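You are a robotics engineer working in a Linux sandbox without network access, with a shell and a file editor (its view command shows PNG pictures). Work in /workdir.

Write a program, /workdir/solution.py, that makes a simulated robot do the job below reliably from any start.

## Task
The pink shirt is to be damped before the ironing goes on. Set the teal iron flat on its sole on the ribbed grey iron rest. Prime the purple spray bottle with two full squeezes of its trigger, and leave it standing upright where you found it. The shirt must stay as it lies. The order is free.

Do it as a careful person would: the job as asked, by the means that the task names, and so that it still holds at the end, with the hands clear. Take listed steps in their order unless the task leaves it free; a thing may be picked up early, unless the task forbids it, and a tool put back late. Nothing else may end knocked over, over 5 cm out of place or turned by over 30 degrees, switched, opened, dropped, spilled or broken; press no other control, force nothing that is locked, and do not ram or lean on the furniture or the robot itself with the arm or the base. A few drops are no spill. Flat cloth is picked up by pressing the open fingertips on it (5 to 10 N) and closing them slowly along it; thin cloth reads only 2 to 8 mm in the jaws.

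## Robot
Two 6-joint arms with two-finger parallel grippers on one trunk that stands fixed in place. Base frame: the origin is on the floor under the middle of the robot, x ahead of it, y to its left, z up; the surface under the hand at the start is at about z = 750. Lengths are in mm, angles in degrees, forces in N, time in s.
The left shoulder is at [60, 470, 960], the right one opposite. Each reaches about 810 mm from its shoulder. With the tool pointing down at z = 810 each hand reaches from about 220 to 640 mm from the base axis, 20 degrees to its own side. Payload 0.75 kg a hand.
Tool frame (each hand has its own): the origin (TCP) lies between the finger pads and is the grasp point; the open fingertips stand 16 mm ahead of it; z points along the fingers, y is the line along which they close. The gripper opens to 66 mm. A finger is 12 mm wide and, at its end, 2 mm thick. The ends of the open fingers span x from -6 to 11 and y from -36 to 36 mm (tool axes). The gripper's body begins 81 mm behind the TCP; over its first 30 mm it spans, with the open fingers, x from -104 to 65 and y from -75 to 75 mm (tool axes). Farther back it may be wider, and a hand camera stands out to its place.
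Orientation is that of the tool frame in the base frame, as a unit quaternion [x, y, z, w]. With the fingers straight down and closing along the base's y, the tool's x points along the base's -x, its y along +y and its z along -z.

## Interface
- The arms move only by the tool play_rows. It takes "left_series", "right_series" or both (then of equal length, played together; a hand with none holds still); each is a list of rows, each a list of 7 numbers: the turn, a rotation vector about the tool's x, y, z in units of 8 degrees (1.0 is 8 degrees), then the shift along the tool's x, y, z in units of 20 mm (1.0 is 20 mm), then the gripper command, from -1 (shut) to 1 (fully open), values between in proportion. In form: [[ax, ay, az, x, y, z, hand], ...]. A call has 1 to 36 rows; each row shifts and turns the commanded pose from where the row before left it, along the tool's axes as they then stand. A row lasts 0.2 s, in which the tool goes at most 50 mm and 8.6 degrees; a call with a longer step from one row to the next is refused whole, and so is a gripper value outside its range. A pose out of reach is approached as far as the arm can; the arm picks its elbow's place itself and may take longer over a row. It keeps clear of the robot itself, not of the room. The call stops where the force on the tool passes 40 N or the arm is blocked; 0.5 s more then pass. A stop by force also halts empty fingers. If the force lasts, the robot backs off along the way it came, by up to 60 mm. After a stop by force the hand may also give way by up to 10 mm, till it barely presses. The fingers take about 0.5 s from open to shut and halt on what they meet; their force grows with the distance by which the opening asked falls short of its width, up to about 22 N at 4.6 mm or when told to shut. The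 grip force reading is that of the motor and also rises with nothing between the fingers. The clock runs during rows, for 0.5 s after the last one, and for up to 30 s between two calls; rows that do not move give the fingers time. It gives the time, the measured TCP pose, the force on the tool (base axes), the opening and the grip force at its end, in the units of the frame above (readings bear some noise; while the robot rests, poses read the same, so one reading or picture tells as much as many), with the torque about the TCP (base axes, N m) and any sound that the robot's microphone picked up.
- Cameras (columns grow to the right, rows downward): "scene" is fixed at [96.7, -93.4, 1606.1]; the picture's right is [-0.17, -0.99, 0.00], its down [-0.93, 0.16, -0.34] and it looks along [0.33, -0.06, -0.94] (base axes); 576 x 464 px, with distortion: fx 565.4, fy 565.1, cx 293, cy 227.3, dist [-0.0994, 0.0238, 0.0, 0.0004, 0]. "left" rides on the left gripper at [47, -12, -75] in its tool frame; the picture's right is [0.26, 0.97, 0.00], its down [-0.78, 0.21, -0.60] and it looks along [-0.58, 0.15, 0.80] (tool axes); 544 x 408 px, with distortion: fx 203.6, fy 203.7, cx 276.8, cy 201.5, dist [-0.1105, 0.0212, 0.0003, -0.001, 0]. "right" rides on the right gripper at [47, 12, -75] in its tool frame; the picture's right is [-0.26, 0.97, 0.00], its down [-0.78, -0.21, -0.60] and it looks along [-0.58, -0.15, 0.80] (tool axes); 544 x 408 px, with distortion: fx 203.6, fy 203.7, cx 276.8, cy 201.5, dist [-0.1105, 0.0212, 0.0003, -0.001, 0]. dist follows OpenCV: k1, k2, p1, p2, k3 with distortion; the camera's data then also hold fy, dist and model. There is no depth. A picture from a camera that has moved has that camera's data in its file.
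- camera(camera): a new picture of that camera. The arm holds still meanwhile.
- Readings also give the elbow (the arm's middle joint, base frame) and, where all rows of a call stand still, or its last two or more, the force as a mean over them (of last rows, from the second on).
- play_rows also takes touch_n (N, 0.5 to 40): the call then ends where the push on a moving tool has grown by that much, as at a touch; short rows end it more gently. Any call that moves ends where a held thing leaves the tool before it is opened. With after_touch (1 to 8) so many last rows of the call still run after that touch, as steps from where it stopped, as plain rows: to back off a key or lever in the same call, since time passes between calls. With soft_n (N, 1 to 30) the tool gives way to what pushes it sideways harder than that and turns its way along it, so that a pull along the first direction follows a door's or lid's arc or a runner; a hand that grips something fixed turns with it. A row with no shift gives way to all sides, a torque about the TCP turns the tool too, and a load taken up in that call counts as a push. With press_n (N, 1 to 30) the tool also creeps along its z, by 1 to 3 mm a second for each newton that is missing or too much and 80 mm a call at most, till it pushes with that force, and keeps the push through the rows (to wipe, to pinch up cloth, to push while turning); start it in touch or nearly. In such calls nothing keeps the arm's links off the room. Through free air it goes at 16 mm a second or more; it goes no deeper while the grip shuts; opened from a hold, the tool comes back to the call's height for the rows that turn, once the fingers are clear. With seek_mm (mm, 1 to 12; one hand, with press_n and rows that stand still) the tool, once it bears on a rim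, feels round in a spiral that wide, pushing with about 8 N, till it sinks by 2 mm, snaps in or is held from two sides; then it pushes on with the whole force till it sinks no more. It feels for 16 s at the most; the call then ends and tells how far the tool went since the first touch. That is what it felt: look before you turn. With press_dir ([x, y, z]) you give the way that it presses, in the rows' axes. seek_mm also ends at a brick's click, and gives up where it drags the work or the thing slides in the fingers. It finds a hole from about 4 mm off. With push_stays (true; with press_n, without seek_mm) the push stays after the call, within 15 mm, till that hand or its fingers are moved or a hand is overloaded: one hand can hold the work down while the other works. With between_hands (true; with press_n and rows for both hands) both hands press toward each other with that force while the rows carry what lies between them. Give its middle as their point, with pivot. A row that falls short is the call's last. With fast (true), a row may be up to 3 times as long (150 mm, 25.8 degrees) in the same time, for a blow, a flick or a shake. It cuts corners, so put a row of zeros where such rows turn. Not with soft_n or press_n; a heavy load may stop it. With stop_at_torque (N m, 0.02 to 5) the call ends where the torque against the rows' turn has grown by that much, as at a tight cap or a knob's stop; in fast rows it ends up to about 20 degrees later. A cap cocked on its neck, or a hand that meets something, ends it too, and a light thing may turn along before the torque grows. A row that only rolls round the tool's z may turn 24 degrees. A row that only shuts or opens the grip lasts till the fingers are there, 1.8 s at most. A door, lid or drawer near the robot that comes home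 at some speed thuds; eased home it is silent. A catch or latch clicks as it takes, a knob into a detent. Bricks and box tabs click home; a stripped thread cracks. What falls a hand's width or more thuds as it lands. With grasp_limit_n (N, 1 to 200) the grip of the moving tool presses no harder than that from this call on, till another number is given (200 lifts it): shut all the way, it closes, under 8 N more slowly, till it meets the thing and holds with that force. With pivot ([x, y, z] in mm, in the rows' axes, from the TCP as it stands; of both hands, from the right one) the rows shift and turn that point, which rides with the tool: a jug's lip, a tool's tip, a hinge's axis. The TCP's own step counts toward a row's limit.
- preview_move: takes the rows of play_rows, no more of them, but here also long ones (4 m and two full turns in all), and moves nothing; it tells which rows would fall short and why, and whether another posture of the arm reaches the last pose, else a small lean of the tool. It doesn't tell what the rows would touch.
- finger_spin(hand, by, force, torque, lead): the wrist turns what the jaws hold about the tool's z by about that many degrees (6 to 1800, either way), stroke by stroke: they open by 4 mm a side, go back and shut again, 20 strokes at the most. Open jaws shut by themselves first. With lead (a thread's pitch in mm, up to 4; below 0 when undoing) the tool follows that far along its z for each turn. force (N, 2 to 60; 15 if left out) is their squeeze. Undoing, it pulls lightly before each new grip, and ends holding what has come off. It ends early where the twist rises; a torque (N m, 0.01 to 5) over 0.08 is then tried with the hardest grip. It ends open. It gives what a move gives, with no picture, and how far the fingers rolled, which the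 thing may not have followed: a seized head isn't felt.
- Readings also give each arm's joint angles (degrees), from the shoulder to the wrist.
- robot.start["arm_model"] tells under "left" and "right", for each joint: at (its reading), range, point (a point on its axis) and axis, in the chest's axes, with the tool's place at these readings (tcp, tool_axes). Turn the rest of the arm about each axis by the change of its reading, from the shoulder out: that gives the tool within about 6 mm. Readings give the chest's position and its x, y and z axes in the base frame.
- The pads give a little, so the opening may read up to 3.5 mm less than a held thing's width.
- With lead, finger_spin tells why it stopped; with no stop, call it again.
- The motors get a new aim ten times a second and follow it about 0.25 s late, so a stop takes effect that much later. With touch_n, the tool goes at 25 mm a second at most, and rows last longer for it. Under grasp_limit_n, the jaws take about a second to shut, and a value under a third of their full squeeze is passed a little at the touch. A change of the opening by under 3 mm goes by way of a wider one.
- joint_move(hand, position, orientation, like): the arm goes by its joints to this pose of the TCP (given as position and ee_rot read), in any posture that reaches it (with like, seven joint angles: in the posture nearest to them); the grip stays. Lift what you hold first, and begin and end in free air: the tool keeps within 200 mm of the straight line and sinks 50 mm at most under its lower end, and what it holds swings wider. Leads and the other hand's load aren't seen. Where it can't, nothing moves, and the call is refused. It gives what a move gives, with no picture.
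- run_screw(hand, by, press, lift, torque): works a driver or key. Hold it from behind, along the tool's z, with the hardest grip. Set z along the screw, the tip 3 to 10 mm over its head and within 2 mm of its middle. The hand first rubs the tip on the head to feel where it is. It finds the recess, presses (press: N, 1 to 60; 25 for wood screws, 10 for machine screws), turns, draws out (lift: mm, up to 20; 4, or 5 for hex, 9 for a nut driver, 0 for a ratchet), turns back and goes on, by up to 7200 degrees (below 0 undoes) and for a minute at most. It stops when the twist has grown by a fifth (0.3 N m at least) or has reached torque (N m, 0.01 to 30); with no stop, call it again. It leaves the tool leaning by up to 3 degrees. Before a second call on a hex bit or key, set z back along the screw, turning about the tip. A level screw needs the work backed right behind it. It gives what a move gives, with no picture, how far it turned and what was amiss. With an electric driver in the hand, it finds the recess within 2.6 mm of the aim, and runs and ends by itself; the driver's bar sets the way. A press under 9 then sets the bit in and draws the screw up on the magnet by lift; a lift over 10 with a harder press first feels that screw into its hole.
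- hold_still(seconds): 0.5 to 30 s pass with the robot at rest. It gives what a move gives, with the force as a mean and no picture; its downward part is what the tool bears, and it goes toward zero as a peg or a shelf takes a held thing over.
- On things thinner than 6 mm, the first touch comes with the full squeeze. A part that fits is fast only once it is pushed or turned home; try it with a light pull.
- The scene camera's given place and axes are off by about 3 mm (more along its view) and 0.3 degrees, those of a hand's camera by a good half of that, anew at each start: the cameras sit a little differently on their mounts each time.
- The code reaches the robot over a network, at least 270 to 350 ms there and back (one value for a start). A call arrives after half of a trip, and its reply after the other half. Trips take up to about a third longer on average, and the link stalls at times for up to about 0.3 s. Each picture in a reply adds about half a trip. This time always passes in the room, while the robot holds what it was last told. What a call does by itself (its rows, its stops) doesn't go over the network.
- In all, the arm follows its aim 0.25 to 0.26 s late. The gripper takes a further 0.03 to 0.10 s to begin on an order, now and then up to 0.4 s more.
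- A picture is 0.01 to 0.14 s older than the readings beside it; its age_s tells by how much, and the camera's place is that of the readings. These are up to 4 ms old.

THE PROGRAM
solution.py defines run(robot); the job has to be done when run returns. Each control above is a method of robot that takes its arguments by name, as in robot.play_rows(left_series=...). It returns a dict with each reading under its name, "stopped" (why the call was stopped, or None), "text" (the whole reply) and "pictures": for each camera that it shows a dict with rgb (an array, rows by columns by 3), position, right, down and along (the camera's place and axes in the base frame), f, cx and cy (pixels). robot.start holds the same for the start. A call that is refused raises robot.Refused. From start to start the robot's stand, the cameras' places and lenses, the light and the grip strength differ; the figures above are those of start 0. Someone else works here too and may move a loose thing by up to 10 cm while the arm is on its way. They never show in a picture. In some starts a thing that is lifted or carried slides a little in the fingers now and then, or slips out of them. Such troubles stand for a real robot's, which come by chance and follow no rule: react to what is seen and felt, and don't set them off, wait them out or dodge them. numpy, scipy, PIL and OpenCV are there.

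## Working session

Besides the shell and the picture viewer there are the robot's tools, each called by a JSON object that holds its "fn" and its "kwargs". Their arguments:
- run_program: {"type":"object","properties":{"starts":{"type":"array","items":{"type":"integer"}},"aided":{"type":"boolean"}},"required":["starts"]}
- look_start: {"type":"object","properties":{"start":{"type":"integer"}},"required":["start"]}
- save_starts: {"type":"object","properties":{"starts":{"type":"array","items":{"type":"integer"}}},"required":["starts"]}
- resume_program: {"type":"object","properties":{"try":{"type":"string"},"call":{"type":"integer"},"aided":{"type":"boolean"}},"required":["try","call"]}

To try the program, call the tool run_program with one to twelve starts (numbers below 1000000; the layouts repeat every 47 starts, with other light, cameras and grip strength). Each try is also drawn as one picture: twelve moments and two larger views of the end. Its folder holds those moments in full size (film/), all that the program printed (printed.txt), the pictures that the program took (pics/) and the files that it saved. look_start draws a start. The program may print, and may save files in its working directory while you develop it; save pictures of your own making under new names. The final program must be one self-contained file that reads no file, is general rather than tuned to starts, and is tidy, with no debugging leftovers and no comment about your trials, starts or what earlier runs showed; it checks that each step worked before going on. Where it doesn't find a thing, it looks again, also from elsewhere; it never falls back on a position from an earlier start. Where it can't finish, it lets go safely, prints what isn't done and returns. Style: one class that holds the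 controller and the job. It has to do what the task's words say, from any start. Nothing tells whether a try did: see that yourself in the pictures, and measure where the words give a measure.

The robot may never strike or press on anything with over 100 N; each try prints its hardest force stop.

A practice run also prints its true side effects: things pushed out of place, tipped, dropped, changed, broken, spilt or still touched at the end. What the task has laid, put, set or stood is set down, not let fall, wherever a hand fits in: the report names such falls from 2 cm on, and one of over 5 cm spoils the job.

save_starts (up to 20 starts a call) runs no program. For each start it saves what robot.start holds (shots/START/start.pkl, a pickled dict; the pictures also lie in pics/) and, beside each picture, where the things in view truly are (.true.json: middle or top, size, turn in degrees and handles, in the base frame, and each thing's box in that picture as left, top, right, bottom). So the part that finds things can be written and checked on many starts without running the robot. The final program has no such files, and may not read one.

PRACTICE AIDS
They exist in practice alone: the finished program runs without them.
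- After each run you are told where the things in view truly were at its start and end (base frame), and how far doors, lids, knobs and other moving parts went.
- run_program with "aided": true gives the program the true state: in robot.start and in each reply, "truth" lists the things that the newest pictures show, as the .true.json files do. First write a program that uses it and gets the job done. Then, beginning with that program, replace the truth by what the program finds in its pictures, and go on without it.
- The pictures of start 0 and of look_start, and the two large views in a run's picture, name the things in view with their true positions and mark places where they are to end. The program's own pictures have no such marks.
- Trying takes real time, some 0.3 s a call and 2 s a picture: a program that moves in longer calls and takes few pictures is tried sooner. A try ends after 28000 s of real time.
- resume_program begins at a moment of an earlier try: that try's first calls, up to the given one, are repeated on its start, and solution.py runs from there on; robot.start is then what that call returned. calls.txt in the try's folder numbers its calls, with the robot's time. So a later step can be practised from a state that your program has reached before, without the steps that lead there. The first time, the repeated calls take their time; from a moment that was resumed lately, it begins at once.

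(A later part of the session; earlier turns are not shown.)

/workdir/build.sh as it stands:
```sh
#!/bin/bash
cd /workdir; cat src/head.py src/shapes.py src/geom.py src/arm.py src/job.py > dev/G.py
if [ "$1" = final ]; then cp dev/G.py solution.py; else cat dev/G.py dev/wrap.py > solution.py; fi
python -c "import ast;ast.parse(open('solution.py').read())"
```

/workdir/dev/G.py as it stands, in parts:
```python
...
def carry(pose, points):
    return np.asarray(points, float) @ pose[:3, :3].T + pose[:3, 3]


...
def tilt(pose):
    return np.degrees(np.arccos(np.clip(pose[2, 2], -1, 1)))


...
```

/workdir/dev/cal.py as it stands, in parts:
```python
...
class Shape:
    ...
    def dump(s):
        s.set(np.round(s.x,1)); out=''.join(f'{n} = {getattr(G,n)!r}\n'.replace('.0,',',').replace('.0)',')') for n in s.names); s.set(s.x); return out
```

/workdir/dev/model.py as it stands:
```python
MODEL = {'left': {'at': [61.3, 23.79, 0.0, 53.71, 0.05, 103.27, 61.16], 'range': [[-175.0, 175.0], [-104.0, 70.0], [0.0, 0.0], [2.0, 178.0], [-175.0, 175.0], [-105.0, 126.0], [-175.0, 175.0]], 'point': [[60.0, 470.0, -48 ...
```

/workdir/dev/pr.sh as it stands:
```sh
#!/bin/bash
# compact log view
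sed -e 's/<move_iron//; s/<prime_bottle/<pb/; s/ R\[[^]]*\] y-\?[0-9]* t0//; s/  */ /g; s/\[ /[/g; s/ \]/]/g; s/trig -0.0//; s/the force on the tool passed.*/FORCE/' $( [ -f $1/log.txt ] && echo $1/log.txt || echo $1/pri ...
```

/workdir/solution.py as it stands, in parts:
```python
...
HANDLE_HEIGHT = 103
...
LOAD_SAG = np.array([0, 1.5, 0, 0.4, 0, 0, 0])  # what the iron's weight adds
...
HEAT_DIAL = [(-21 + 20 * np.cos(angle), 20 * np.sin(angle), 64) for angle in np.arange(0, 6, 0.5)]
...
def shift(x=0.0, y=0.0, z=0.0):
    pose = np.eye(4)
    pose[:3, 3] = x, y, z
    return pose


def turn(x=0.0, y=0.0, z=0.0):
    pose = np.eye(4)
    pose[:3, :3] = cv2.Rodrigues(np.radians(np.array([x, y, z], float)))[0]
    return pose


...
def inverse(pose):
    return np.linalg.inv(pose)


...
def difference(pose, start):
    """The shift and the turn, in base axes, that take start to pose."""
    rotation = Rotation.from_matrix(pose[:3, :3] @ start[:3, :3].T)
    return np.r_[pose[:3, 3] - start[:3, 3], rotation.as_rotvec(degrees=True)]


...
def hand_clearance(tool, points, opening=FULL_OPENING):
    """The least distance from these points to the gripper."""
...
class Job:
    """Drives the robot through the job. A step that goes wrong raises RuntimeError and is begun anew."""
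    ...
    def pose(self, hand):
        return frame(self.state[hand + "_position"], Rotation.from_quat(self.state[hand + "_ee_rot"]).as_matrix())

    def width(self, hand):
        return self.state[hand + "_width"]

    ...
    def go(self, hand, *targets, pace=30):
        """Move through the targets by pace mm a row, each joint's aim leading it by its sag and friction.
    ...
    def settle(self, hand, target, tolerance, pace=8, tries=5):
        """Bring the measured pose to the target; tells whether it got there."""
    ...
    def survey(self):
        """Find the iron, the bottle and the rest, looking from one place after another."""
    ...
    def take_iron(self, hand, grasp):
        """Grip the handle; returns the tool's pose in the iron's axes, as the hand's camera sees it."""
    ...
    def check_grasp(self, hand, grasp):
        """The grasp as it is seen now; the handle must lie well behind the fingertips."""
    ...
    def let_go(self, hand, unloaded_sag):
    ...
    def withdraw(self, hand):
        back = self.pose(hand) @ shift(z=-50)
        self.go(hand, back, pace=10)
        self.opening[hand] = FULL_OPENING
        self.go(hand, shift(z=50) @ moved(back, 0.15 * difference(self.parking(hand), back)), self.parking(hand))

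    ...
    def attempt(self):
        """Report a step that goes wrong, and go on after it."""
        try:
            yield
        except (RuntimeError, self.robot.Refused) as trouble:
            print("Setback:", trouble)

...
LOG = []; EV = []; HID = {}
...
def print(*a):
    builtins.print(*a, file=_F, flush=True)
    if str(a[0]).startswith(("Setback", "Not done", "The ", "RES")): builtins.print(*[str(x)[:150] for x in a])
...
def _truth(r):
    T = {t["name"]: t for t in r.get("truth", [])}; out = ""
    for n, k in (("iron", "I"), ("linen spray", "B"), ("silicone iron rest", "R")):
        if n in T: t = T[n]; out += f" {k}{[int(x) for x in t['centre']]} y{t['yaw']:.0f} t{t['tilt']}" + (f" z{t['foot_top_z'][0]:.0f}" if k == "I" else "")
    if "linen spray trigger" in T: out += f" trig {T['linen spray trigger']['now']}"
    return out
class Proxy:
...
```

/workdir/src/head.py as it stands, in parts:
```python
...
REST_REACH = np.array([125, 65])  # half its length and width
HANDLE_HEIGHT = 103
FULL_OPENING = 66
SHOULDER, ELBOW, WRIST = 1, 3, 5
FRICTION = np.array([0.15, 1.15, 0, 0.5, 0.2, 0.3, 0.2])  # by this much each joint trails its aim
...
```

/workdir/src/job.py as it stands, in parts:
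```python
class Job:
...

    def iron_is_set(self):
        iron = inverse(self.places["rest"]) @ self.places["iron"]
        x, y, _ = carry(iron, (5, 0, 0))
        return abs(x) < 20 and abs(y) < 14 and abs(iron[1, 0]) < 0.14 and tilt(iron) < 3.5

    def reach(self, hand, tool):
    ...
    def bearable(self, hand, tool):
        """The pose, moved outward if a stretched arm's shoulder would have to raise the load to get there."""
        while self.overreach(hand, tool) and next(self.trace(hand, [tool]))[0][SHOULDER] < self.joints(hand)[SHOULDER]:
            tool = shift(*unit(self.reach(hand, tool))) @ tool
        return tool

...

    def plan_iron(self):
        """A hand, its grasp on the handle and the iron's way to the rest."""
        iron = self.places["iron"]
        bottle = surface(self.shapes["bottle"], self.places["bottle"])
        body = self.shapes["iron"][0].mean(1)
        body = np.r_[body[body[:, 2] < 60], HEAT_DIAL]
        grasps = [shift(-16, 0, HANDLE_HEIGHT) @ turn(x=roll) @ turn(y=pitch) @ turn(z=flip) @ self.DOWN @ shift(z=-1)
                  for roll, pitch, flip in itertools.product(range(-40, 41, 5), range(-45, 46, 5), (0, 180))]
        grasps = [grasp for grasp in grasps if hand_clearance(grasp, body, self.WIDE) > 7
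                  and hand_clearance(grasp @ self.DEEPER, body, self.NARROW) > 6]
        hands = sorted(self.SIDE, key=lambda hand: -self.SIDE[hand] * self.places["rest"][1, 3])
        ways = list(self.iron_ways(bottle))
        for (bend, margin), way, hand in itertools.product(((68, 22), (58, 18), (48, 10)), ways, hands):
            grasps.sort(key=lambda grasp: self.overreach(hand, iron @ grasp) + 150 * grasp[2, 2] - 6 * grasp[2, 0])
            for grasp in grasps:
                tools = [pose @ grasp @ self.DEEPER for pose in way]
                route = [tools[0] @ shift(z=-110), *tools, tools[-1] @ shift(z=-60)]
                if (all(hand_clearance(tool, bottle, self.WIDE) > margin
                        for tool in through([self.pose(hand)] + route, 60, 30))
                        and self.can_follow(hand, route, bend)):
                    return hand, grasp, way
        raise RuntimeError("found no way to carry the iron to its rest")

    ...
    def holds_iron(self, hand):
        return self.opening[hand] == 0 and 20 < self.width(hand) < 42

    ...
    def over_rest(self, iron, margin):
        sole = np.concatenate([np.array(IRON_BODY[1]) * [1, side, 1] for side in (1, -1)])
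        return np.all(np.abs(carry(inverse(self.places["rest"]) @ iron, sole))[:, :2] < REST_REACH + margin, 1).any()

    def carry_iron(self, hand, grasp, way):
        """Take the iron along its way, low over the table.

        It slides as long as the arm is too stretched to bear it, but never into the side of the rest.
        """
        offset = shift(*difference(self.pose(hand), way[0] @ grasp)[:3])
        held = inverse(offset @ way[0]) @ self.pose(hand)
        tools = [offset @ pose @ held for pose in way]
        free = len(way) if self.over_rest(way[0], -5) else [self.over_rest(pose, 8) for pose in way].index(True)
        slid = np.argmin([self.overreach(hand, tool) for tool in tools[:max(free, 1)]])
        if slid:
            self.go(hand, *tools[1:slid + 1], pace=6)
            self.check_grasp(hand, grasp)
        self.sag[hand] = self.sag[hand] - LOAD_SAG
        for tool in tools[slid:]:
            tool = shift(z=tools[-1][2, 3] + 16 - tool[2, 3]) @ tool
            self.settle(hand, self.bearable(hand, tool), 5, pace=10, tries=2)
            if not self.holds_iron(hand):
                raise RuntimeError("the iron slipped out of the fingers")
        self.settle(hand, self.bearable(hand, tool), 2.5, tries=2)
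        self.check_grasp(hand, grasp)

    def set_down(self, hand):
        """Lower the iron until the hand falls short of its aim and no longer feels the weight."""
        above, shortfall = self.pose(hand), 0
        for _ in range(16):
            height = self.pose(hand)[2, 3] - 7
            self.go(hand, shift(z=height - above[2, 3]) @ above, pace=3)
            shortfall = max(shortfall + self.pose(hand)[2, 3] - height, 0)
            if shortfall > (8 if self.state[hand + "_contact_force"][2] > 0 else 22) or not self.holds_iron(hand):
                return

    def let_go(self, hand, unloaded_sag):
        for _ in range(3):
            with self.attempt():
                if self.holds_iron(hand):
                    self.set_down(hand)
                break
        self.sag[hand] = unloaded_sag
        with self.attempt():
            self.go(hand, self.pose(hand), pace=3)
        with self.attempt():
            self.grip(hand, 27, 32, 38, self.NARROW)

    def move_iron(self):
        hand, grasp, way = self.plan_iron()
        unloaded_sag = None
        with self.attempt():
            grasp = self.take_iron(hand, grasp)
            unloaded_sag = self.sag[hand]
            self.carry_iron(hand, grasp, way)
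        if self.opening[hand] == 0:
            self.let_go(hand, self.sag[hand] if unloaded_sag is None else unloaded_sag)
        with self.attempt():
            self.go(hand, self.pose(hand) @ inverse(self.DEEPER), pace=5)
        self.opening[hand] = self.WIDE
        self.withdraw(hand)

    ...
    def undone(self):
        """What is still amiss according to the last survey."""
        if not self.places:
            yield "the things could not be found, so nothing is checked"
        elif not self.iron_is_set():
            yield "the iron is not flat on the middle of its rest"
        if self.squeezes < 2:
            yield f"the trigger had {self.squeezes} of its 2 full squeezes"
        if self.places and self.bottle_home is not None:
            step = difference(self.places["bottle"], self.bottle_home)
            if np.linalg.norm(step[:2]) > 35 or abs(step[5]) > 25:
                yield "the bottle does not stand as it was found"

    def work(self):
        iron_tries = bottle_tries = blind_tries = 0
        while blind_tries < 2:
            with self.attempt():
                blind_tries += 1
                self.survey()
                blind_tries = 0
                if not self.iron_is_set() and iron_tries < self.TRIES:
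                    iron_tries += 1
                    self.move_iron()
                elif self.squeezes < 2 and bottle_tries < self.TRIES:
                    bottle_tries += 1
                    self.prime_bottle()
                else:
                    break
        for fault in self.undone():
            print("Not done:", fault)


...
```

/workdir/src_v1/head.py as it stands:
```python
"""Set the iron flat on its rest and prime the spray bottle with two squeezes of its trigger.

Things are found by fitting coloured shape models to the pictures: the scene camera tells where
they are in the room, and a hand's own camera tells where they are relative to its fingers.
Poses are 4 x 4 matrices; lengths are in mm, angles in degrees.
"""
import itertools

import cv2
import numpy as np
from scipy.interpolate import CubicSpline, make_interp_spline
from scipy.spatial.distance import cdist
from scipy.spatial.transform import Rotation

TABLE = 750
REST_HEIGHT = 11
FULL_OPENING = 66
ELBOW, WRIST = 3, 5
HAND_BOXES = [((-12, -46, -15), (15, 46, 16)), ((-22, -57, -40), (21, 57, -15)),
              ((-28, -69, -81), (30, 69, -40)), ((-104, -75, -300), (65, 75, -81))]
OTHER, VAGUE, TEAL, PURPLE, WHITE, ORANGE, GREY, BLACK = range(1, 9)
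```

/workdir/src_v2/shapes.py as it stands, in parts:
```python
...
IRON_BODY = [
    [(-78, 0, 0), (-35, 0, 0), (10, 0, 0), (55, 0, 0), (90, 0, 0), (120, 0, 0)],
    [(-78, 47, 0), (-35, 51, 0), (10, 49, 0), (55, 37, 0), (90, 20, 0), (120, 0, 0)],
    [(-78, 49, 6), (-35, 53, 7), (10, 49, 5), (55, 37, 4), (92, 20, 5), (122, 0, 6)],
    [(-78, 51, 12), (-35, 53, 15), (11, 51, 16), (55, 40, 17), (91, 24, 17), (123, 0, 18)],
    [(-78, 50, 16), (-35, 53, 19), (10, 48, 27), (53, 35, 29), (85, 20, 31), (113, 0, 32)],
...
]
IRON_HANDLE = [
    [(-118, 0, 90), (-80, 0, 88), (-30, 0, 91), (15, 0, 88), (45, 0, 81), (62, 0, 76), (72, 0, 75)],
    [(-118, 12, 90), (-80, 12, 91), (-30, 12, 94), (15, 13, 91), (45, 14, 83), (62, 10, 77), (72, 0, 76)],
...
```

```bash
cd /workdir; sed -n 34,49p runs/023_start30/calls.txt | tr '\n' ';'; cat > dev/e17.py <<'E'

def run(robot):
    global J
    robot.start.setdefault("arm_model", MODEL)
    J = Job(Proxy(robot)); h = "right"
    try:
        for roll, pitch, flip, x in ((-20,-20,180,-40), (-10,-5,180,-28), (-10,5,180,-28), (-10,0,180,-20), (-20,-20,180,-30), (0,-10,180,-35), (-10,15,180,-16)):
            J.survey()
            grasp = shift(x, 0, HANDLE_HEIGHT) @ turn(x=roll) @ turn(y=pitch) @ turn(z=flip) @ J.DOWN @ shift(z=-1)
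            body = J.shapes["iron"][0].mean(1); body = np.r_[body[body[:, 2] < 60], HEAT_DIAL]
            print("RES grasp", roll, pitch, flip, x, hand_clearance(grasp, body, J.WIDE), hand_clearance(grasp @ J.DEEPER, body, J.NARROW), _truth(J.state).split("B")[0])
            sag = None
            with J.attempt():
                g = J.take_iron(h, grasp); sag = J.sag[h]
                J.sag[h] = J.sag[h] - LOAD_SAG
                T = J.pose(h)
                J.settle(h, shift(z=28) @ T, 3, pace=8, tries=2)
                g2 = J.check_grasp(h, g)
                print("RES  lifted", (J.pose(h) - T)[:3, 3], "swing (+ = nose down)", difference(g @ inverse(g2), np.eye(4))[3:], _truth(J.state).split("B")[0], J.width(h))
            if J.opening[h] == 0: J.let_go(h, J.sag[h] if sag is None else sag)
            with J.attempt(): J.go(h, J.pose(h) @ inverse(J.DEEPER), pace=5)
            J.opening[h] = J.WIDE; J.withdraw(h)
    finally:
        pickle.dump(LOG, open("log.pkl", "wb")); pickle.dump(EV, open("ev.pkl", "wb")); pickle.dump(HID, open("hid.pkl", "wb"))
E
./build.sh; cat dev/model.py dev/e17.py >> solution.py
```

```text
34 69.7 s play_rows;35 71.7 s play_rows;36 73.3 s play_rows;37 75.9 s play_rows;38 77.7 s play_rows;39 80.1 s play_rows;40 84.8 s play_rows;41 85.1 s camera;42 89.3 s preview_move;43 93.3 s play_rows;44 93.6 s camera;45 96.2 s play_rows;46 97.8 s play_rows;47 99.4 s play_rows;48 99.7 s camera;49 102.2 s play_rows;
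```

{"fn": "resume_program", "kwargs": {"try": "023_start30", "call": 40, "aided": true}}

```text
start 30: the program ran to its end; ended at 415 s after 175 calls; force stops 1, the hardest at 40 N; side effects: none; picture: runs/024_start30/film.png
truly, at the start (base frame, mm): iron middle [560.0, -7.0, 817.0], turned 179.0 degrees; silicone iron rest middle [460.0, -130.0, 755.0], turned -90.0 degrees; linen spray trigger middle [550.0, 139.0, 930.0], turned to -0.0 degrees (shut 0.0, open 20.0); heat dial middle [575.0, -7.0, 817.0], turned to 0.0 degrees (shut 0.0, open 270.0); linen spray middle [550.0, 108.0, 862.0], turned -90.0 degrees; iron plug middle [410.0, -420.0, 755.0], turned 0.0 degrees; cord guard middle [702.0, -10.0, 842.0], turned to -10.0 degrees (shut -10.0, open 100.0); socket switch middle [482.0, -413.0, 752.0], turned to 12.0 degrees (shut -12.0, open 12.0)
truly, at the end (base frame, mm): iron middle [462.0, -126.0, 820.0], turned 100.0 degrees; silicone iron rest middle [461.0, -131.0, 755.0], turned -90.0 degrees; linen spray trigger middle [550.0, 139.0, 930.0], turned to -0.0 degrees (shut 0.0, open 20.0); iron plug middle [410.0, -420.0, 755.0], turned 0.0 degrees; cord guard middle [486.0, -263.0, 862.0], turned to -6.8 degrees (shut -10.0, open 100.0); socket switch middle [482.0, -413.0, 752.0], turned to 12.0 degrees (shut -12.0, open 12.0)
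truly, parts that move: linen spray trigger turns from 0 (shut) to 20 (open) degrees: -0 at the start, -0 to -0 on the way, -0 at the end; heat dial turns from 0 (shut) to 270 (open) degrees: 0 at the start, 0 to 0 on the way, 0 at the end; cord guard turns from -10 (shut) to 100 (open) degrees: -10 at the start, -10 to -3.6 on the way, -6.8 at the end; socket switch turns from -12 (shut) to 12 (open) degrees: 12 at the start, 12 to 12 on the way, 12 at the end
RES grasp -20 -20 180 -40 17.112102534955174 7.4036825359626395  I[478, -136, 820] y93 t0 z761 R[460, -130, 755] y-90 t0 trig -0.0
RES  lifted [-2.  -0.2 25.2] swing (+ = nose down) [ 0.1 -0.6  1.9]  I[475, -136, 845] y95 t1 z785  29.8
RES grasp -10 -5 180 -28 20.13399480099889 10.000108848645098  I[476, -134, 820] y95 t0 z761 R[460, -130, 755] y-90 t0 trig -0.0
RES  lifted [-1.8 -1.  23.4] swing (+ = nose down) [ 0.  -3.1  0.7]  I[473, -133, 844] y96 t3 z779  29.1
RES grasp -10 5 180 -28 19.090521719647132 9.09663087815044  I[474, -132, 820] y96 t0 z761 R[460, -131, 755] y-90 t0 trig -0.0
RES  lifted [-1.1 -1.4 19. ] swing (+ = nose down) [-0.2 -0.1 -0. ]  I[473, -134, 839] y96 t1 z777  28.5
RES grasp -10 0 180 -20 19.951697121104914 9.952066872716491  I[474, -133, 820] y96 t0 z761 R[460, -131, 755] y-90 t0 trig -0.0
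RES  lifted [ 1.3  0.4 26.1] swing (+ = nose down) [ 0.   0.1 -0.1]  I[476, -133, 845] y96 t0 z786  29.0
RES grasp -20 -20 180 -30 14.624617550247084 7.549491040244687  I[472, -132, 820] y97 t0 z761 R[461, -131, 755] y-90 t0 trig -0.0
RES  lifted [-1.5 -1.7 25.3] swing (+ = nose down) [-0.2 -6.7  2.2]  I[470, -129, 847] y100 t6 z774  29.3
RES grasp 0 -10 180 -35 25.936870936271568 14.890079857307338  I[469, -123, 820] y99 t0 z761 R[461, -132, 755] y-90 t0 trig -0.0
RES  lifted [-1.5 -1.3 14.5] swing (+ = nose down) [ 0.  -0.3  0.1]  I[466, -125, 835] y99 t1 z774  28.9
RES grasp -10 15 180 -16 18.537070367600347 8.649055111393194  I[467, -123, 820] y99 t0 z761 R[461, -131, 755] y-90 t0 trig -0.0
Setback: stopped in row 5 (right hand): the force on the tool passed its limit at 40 N (the readings are from after the stop); the commanded pose is now the me
```

```bash
cd /workdir; grep -n "RES grasp -10 15" runs/024_start30/log.txt; n=$(grep -n "RES grasp -10 15" runs/024_start30/log.txt | cut -d: -f1); dev/pr.sh runs/024_start30 $n,$((n+30)) 260; grep -n "unmoved" runs/023_*/log.txt | awk '{printf "%s %.2f %.2f %s %s %s | ", $3,$4,$5,$6,$7,$8} NR%4==0{print ""}' | cut -c1-200
```

```text
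332:RES grasp -10 15 180 -16 18.537070367600347 8.649055111393194  I[467, -123, 820] y99 t0 z761 R[461, -131, 755] y-90 t0 trig -0.0
RES grasp -10 15 180 -16 18.537070367600347 8.649055111393194 I[467, -123, 820] y99 t0 z761 
 . 378.1 take_iron r n18 [437.9 -115.1 955.5] F [-11 -14 -5] w 54.0 0.0 [49.8 36.7 56.8 -17.2 89.8 132.1] I[467, -123, 820] y99 t0 z761 B[550, 108, 862] y-90 t0  
PIC 43 right take_iron I[467, -123, 820] y99 t0 z761 B[550, 108, 862] y-90 t0 
 track [447.6 -117.7 756.4] yaw 98.8 tilt 5.1 share 0.85 change [-9.7 5.1 -0.3 2.9 3.7 -0.3]
 . 381.0 settle<take_iron r n8 [451.1 -130. 898.6] F [-3 -2 -2] w 54.0 0.2 [46. 38.2 64.4 -13.1 80.2 130.3] I[467, -123, 820] y99 t0 z761 B[550, 108, 862] y-90 t0  
 . 382.6 settle<take_iron r n4 [452. -129.4 902.4] F [6 6 0] w 54.0 0.0 [45.9 38.2 63.8 -13.1 80.7 130.3] I[467, -123, 820] y99 t0 z761 B[550, 108, 862] y-90 t0  
 settled True [-0.3 -0.3 0.4 0. -0.1 -0.1] sag [0.2 -1.5 0. -0. -0.1 0.3]
PIC 44 right take_iron I[467, -123, 820] y99 t0 z761 B[550, 108, 862] y-90 t0 
 track [452.5 -118.7 759.3] yaw 98.3 tilt 4.7 share 0.81 change [5. -1.1 2.9 -0.1 -0.4 -0.6]
 . 385.3 settle<take_iron r n7 [461.7 -138.9 861.6] F [10 10 1] w 54.0 0.0 [44.5 40.6 67.5 -13.8 74.4 131.3] I[467, -123, 820] y99 t0 z761 B[550, 108, 862] y-90 t0  
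 settled True [0. -0.1 0.5 0. -0.1 0.1] sag [0.2 -1.6 0.1 -0.1 -0.2 0.3]
PIC 45 right take_iron I[467, -123, 820] y99 t0 z761 B[550, 108, 862] y-90 t0 
 track [455.6 -120.2 759.7] yaw 98.0 tilt 4.6 share 0.78 change [3.1 -1.5 0.4 0. -0.1 -0.3]
 . 387.5 settle<take_iron r n4 [466.6 -143.1 852.5] F [6 6 -1] w 44.2 0.0 [43.9 41.4 67.9 -14. 73.2 131.1] I[467, -123, 820] y99 t0 z761 B[550, 108, 862] y-90 t0  
 settled True [-0.7 0.7 0.3 0.1 -0.1 -0.2] sag [0.3 -1.7 0.2 -0.1 -0.3 0.6]
PIC 46 scene check_unmoved<take_iron I[467, -123, 820] y99 t0 z761 B[550, 108, 862] y-90 t0 
 unmoved bottle 0.8163265306122449 1.0 [-0. -0.1 -0. -0. -0. -0.]
 unmoved rest 0.9787234042553191 0.3790322580645161 [-0.3 -0.1 -0. -0. 0. -0.2]
 . 389.5 take_iron r n3 [467. -143.3 852.2] F [4 4 -1] w 28.8 26.5 [43.9 41.3 68.1 -14.1 72.9 131.1] I[466, -123, 820] y99 t0 z761 B[550, 108, 862] y-90 t0  
PIC 47 right check_grasp<take_iron I[466, -123, 820] y99 t0 z761 B[550, 108, 862] y-90 t0 
 track [456.5 -120.9 761.4] yaw 97.3 tilt 4.9 share 0.79 change [0.9 -0.7 1.6 0.8 -0.4 -0.7]
 handle in tool [0.3 -1. -11.3] -14
 . 392.3 settle r n7 [466.2 -143.3 865.] F [23 21 -14] w 28.8 26.3 [43.9 41.2 65.7 -13.7 76.5 130.3] I[465, -124, 833] y99 t1 z772 B[550, 108, 862] y-90 t0  
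 sag [0.3 -3.2 0.1 -0.3 -0.2 0.4] err [0.8 0. 15.2 0.7 -1.1 0.3]
 . 394.2 settle r n5 [463.4 -145.5 863.4] F [-6 -5 -4] w 28.8 26.3 [43.9 41.2 66.1 -13.6 76.9 129.8] I[462, -127, 831] y99 t2 z769 B[550, 108, 862] y-90 t0  ['stopped in row 5 (right hand): FORCE
Setback: stopped in row 5 (right hand): FORCE
 . 396.2 set_down<let_go r n6 [462.2 -145.9 860.] F [-1 -3 -16] w 28.8 25.7 [43.9 41.1 66.9 -13.6 76.1 130.2] I[461, -127, 828] y99 t2 z766 B[550, 108, 862] y-90 t0  
 sag [0.3 -2.7 -0.1 -0.4 -0.3 0.2] err [1.2 0.4 -3.6 -0.2 0. 0.2]
 . 398.2 set_down<let_go r n6 [464.7 -144.4 859.7] F [14 15 -10] w 28.8 26.4 [44. 41.1 66.9 -13.9 75.4 130.1] I[463, -125, 828] y99 t1 z767 B[550, 108, 862] y-90 t0  
 sag [0.2 -2.2 -0.1 -0.3 -0.2 0.3] err [-1.3 -1.1 -6.7 -0.5 0.7 -0.2]
 . 400.2 set_down<let_go r n6 [463.3 -145. 858.3] F [0 0 -10] w 28.8 26.4 [44. 41.1 67.3 -13.8 75.2 130.2] I[462, -126, 826] y99 t1 z765 B[550, 108, 862] y-90 t0  
scene 0.00 0.00 -7, 817] y179 | bottle 0.83 1.00 [-0. -0. -0. | rest 0.00 0.09 [0. 0. 0. | scene 0.00 0.00 -7, 817] y179 | 
bottle 0.83 1.00 [-0. 0.1 -0. | rest 0.00 0.11 [0. 0. 0. | scene 0.00 0.00 -57, 817] y179 | bottle 0.84 1.00 [-0. 0. -0. | 
rest 1.00 0.26 [ 0.4 -1.3 | scene 0.00 0.00 -7, 817] y179 | bottle 0.85 1.00 [ 0.1 0.1 | rest 0.95 0.38 [ 0.5 -4. | 
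scene 0.00 0.00 -107, 817] y179 | bottle 0.91 0.83 [-0.1 -0.3 -0. | rest 0.82 0.30 [ 0.2 -2.5 | scene 0.00 0.00 -7, 817] y179 | 
bottle 0.90 0.91 [-0. -0.1 -0. | rest 1.00 0.19 [-2. 0.1 -0. | scene 0.00 0.00 -57, 817] y179 | bottle 0.95 0.86 [-0. -0.3 -0. | 
rest 0.97 0.26 [ 0.3 -2.1 | scene 0.00 0.00 -57, 817] y179 | bottle 0.89 1.00 [ 0.1 0.1 | rest 0.93 0.39 [ 0.4 -2.8 | 
scene 0.00 0.00 -150, 820] y129 | bottle 0.90 1.00 [ 0.1 -0. | rest 0.89 0.61 [-0. -2.9 -0. | scene 0.00 0.00 -163, 820] y105 | 
bottle 0.90 1.00 [ 0.1 0.1 | rest 0.87 0.60 [-0. -0.4 -0. | scene 0.00 0.00 -57, 817] y179 | bottle 0.92 0.91 [-0. -0.3 -0. | 
rest 1.00 0.29 [ 0.2 -2.9 | scene 0.00 0.00 -7, 817] y179 | bottle 0.95 1.00 [-0. 0.3 -0. | rest 0.71 0.57 [ 0.1 -0.2 | 
scene 0.00 0.00 -130, 820] y92 | bottle 0.95 1.00 [-0. 0. -0. | rest 0.70 0.77 [-0. -0. -0. | scene 0.00 0.00 -7, 817] y179 | 
bottle 0.81 1.00 [ 0. -0.2 | rest 0.86 0.36 [ 0.5 -3.3 | scene 0.00 0.00 -136, 820] y93 | bottle 0.83 1.00 [-0. -0. -0. | 
rest 0.86 0.58 [ 0.1 -0.1 | scene 0.00 0.00 -109, 820] y97 | bottle 0.84 1.00 [ 0.1 0.1 | rest 0.94 0.50 [ 0.1 -0.2 | 
scene 0.00 0.00 -109, 820] y96 | bottle 0.83 1.00 [-0. 0.1 -0. | rest 0.93 0.49 [-0.2 -0. -0. | scene 0.00 0.00 -111, 820] y97 | 
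bottle 0.82 1.00 [-0. 0. -0. | rest 0.94 0.51 [-0. -0.1 -0. | scene 0.00 0.00 -113, 820] y99 | bottle 0.83 1.00 [-0. 0. -0. | 
rest 0.89 0.51 [-0.2 -0. -0. | scene 0.00 0.00 -57, 817] y179 | bottle 0.94 1.00 [ 0.1 0.1 | rest 1.00 0.28 [ 0.2 -4.4 | 
```

```bash
cd /workdir; rm -rf src_v3; cp -r src src_v3; python - <<'E'
s=open('src/job.py').read()
def rep(a,b):
    global s
    assert s.count(a)==1,(s.count(a),a)
    s=s.replace(a,b)
rep('''    def iron_is_set(self):
        iron = inverse(self.places["rest"]) @ self.places["iron"]
        x, y, _ = carry(iron, (5, 0, 0))
        return abs(x) < 20 and abs(y) < 14 and abs(iron[1, 0]) < 0.14 and tilt(iron) < 3.5
''','''    def iron_is_set(self, slack):
        """Whether the iron lies flat along the middle of the rest, its sole at most slack mm over the sides."""
        iron = inverse(self.places["rest"]) @ self.places["iron"]
        overhang = np.abs(carry(iron, IRON_SOLE)[:, 1]).max() - REST_REACH[1]
        return overhang < slack and abs(carry(iron, (5, 0, 0))[0]) < 20 + slack and tilt(iron) < 3.5
''')
rep('''        grasps = [shift(-16, 0, HANDLE_HEIGHT) @ turn(x=roll) @ turn(y=pitch) @ turn(z=flip) @ self.DOWN @ shift(z=-1)
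                  for roll, pitch, flip in itertools.product(range(-40, 41, 5), range(-45, 46, 5), (0, 180))]
''','''        grasps = [self.handle_grasp(*angles)
                  for angles in itertools.product(range(-40, 41, 5), range(-45, 46, 5), (0, 180))]
''')
rep('''    def plan_iron(self):
''','''    def handle_grasp(self, roll, pitch, flip):
        """The tool in the iron's axes. A leaning pad bears with its lower edge, which goes over the centre of mass."""
        place = shift(IRON_BALANCE + np.clip(pitch, -12, 12), 0, HANDLE_HEIGHT)
        return place @ turn(x=roll) @ turn(y=pitch) @ turn(z=flip) @ self.DOWN @ shift(z=-1)

    def plan_iron(self):
''')
rep('''        sole = np.concatenate([np.array(IRON_BODY[1]) * [1, side, 1] for side in (1, -1)])
        return np.all(np.abs(carry(inverse(self.places["rest"]) @ iron, sole))[:, :2] < REST_REACH + margin, 1).any()
''','''        sole = carry(inverse(self.places["rest"]) @ iron, IRON_SOLE)
        return np.all(np.abs(sole[:, :2]) < REST_REACH + margin, 1).any()
''')
rep('''        """Take the iron along its way, low over the table.
''','''        """Take the iron along its way, low over the table; returns the tool's pose above the goal.
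''')
rep('''        self.settle(hand, self.bearable(hand, tool), 2.5, tries=2)
        self.check_grasp(hand, grasp)

    def set_down(self, hand):
        """Lower the iron until the hand falls short of its aim and no longer feels the weight."""
        above, shortfall = self.pose(hand), 0
''','''        self.settle(hand, self.bearable(hand, tool), 2.5, tries=2)
        self.check_grasp(hand, grasp)
        return tool

    def set_down(self, hand, above):
        """Lower the iron until the hand falls short of its aim and no longer feels the weight."""
        shortfall = 0
''')
rep('''            self.go(hand, shift(z=height - above[2, 3]) @ above, pace=3)
''','''            self.go(hand, self.bearable(hand, shift(z=height - above[2, 3]) @ above), pace=3)
''')
rep('''    def let_go(self, hand, unloaded_sag):
        for _ in range(3):
            with self.attempt():
                if self.holds_iron(hand):
                    self.set_down(hand)
                break
''','''    def let_go(self, hand, above, unloaded_sag):
        for _ in range(3):
            with self.attempt():
                if self.holds_iron(hand):
                    self.set_down(hand, self.pose(hand) if above is None else above)
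                break
''')
rep('''        unloaded_sag = None
        with self.attempt():
''','''        above = unloaded_sag = None
        with self.attempt():
''')
rep('''            self.carry_iron(hand, grasp, way)
''','''            above = self.carry_iron(hand, grasp, way)
''')
rep('''self.let_go(hand, self.sag[hand] if''','''self.let_go(hand, above, self.sag[hand] if''')
rep('''        elif not self.iron_is_set():
''','''        elif not self.iron_is_set(12):
''')
rep('''                if not self.iron_is_set() and iron_tries''','''                if not self.iron_is_set(3 if iron_tries < 2 else 12) and iron_tries''')
open('src/job.py','w').write(s)
h=open('src/head.py').read()
h=h.replace("HANDLE_HEIGHT = 103\n","HANDLE_HEIGHT = 103\nIRON_BALANCE = -28  # where along the iron its centre of mass lies\n")
open('src/head.py','w').write(h)
h=open('src/shapes.py').read()
h=h.replace("IRON_HANDLE = [\n","IRON_SOLE = [(x, y * side, z) for x, y, z in IRON_BODY[1] for side in (1, -1)]\nIRON_HANDLE = [\n")
open('src/shapes.py','w').write(h)
E
./build.sh; python dev/t9.py
```

```text
[0. 0. 0.] right [-30.  30.  -0.] 9 90 t 0.6 clear 28
   sh [28. 25. 22. 21. 20. 20. 20. 20. 21.] el [ 98. 104. 108. 111. 113. 113. 113. 113. 112.] wr [17. 16. 21. 29. 37. 46. 54. 61. 68.] over [5. 0. 0. 0. 0. 0. 0. 0. 0.]
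     ('left', 1, 0)
[100. 100.   0.] right [-40.  40.   0.] 9 90 t 11.5 clear 33
   sh [50. 46. 44. 43. 43. 44. 46. 48. 50.] el [63. 70. 74. 76. 76. 75. 72. 69. 65.] wr [18. 20. 29. 39. 50. 60. 70. 80. 89.] over [115.  96.  85.  80.  80.  85.  92. 101. 110.]
     ('left', 1, 0)
[100.  50.   0.] right [-35.  40.   0.] 9 90 t 0.7 clear 31
   sh [44. 41. 39. 38. 38. 38. 40. 41. 42.] el [73. 79. 83. 85. 85. 84. 83. 80. 78.] wr [17. 20. 27. 37. 47. 57. 66. 75. 84.] over [90. 71. 59. 53. 52. 55. 61. 68. 76.]
     ('left', 1, 0)
[ 0. 50.  0.] right [-35.  30.   0.] 9 90 t 0.8 clear 32
   sh [33. 29. 27. 25. 25. 25. 25. 26. 27.] el [ 92.  98. 103. 105. 106. 106. 106. 104. 103.] wr [15. 14. 21. 30. 39. 48. 57. 65. 73.] over [29.  6.  0.  0.  0.  0.  0.  0.  0.]
     ('left', 1, 0)
[50. 50.  0.] right [-35.  40.   0.] 9 90 t 0.7 clear 31
   sh [38. 35. 33. 33. 33. 34. 35. 36. 38.] el [85. 90. 93. 95. 95. 94. 92. 89. 87.] wr [12. 18. 28. 38. 48. 58. 67. 76. 83.] over [52. 35. 25. 20. 21. 25. 31. 39. 46.]
     ('left', 1, 0)
[ 50. 100.   0.] right [-40.  35.   0.] 9 90 t 0.6 clear 34
   sh [43. 40. 37. 36. 36. 37. 38. 40. 41.] el [75. 82. 86. 88. 88. 88. 86. 83. 80.] wr [15. 16. 25. 35. 45. 55. 65. 74. 83.] over [84. 64. 50. 43. 42. 45. 51. 60. 68.]
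     ('left', 1, 0)
```

```bash
cd /workdir; ./build.sh; grep -n "handle_grasp\|iron_is_set" solution.py
```

```text
657:    def iron_is_set(self, slack):
687:    def handle_grasp(self, roll, pitch, flip):
698:        grasps = [self.handle_grasp(*angles)
899:        elif not self.iron_is_set(12):
915:                if not self.iron_is_set(3 if iron_tries < 2 else 12) and iron_tries < self.TRIES:
```

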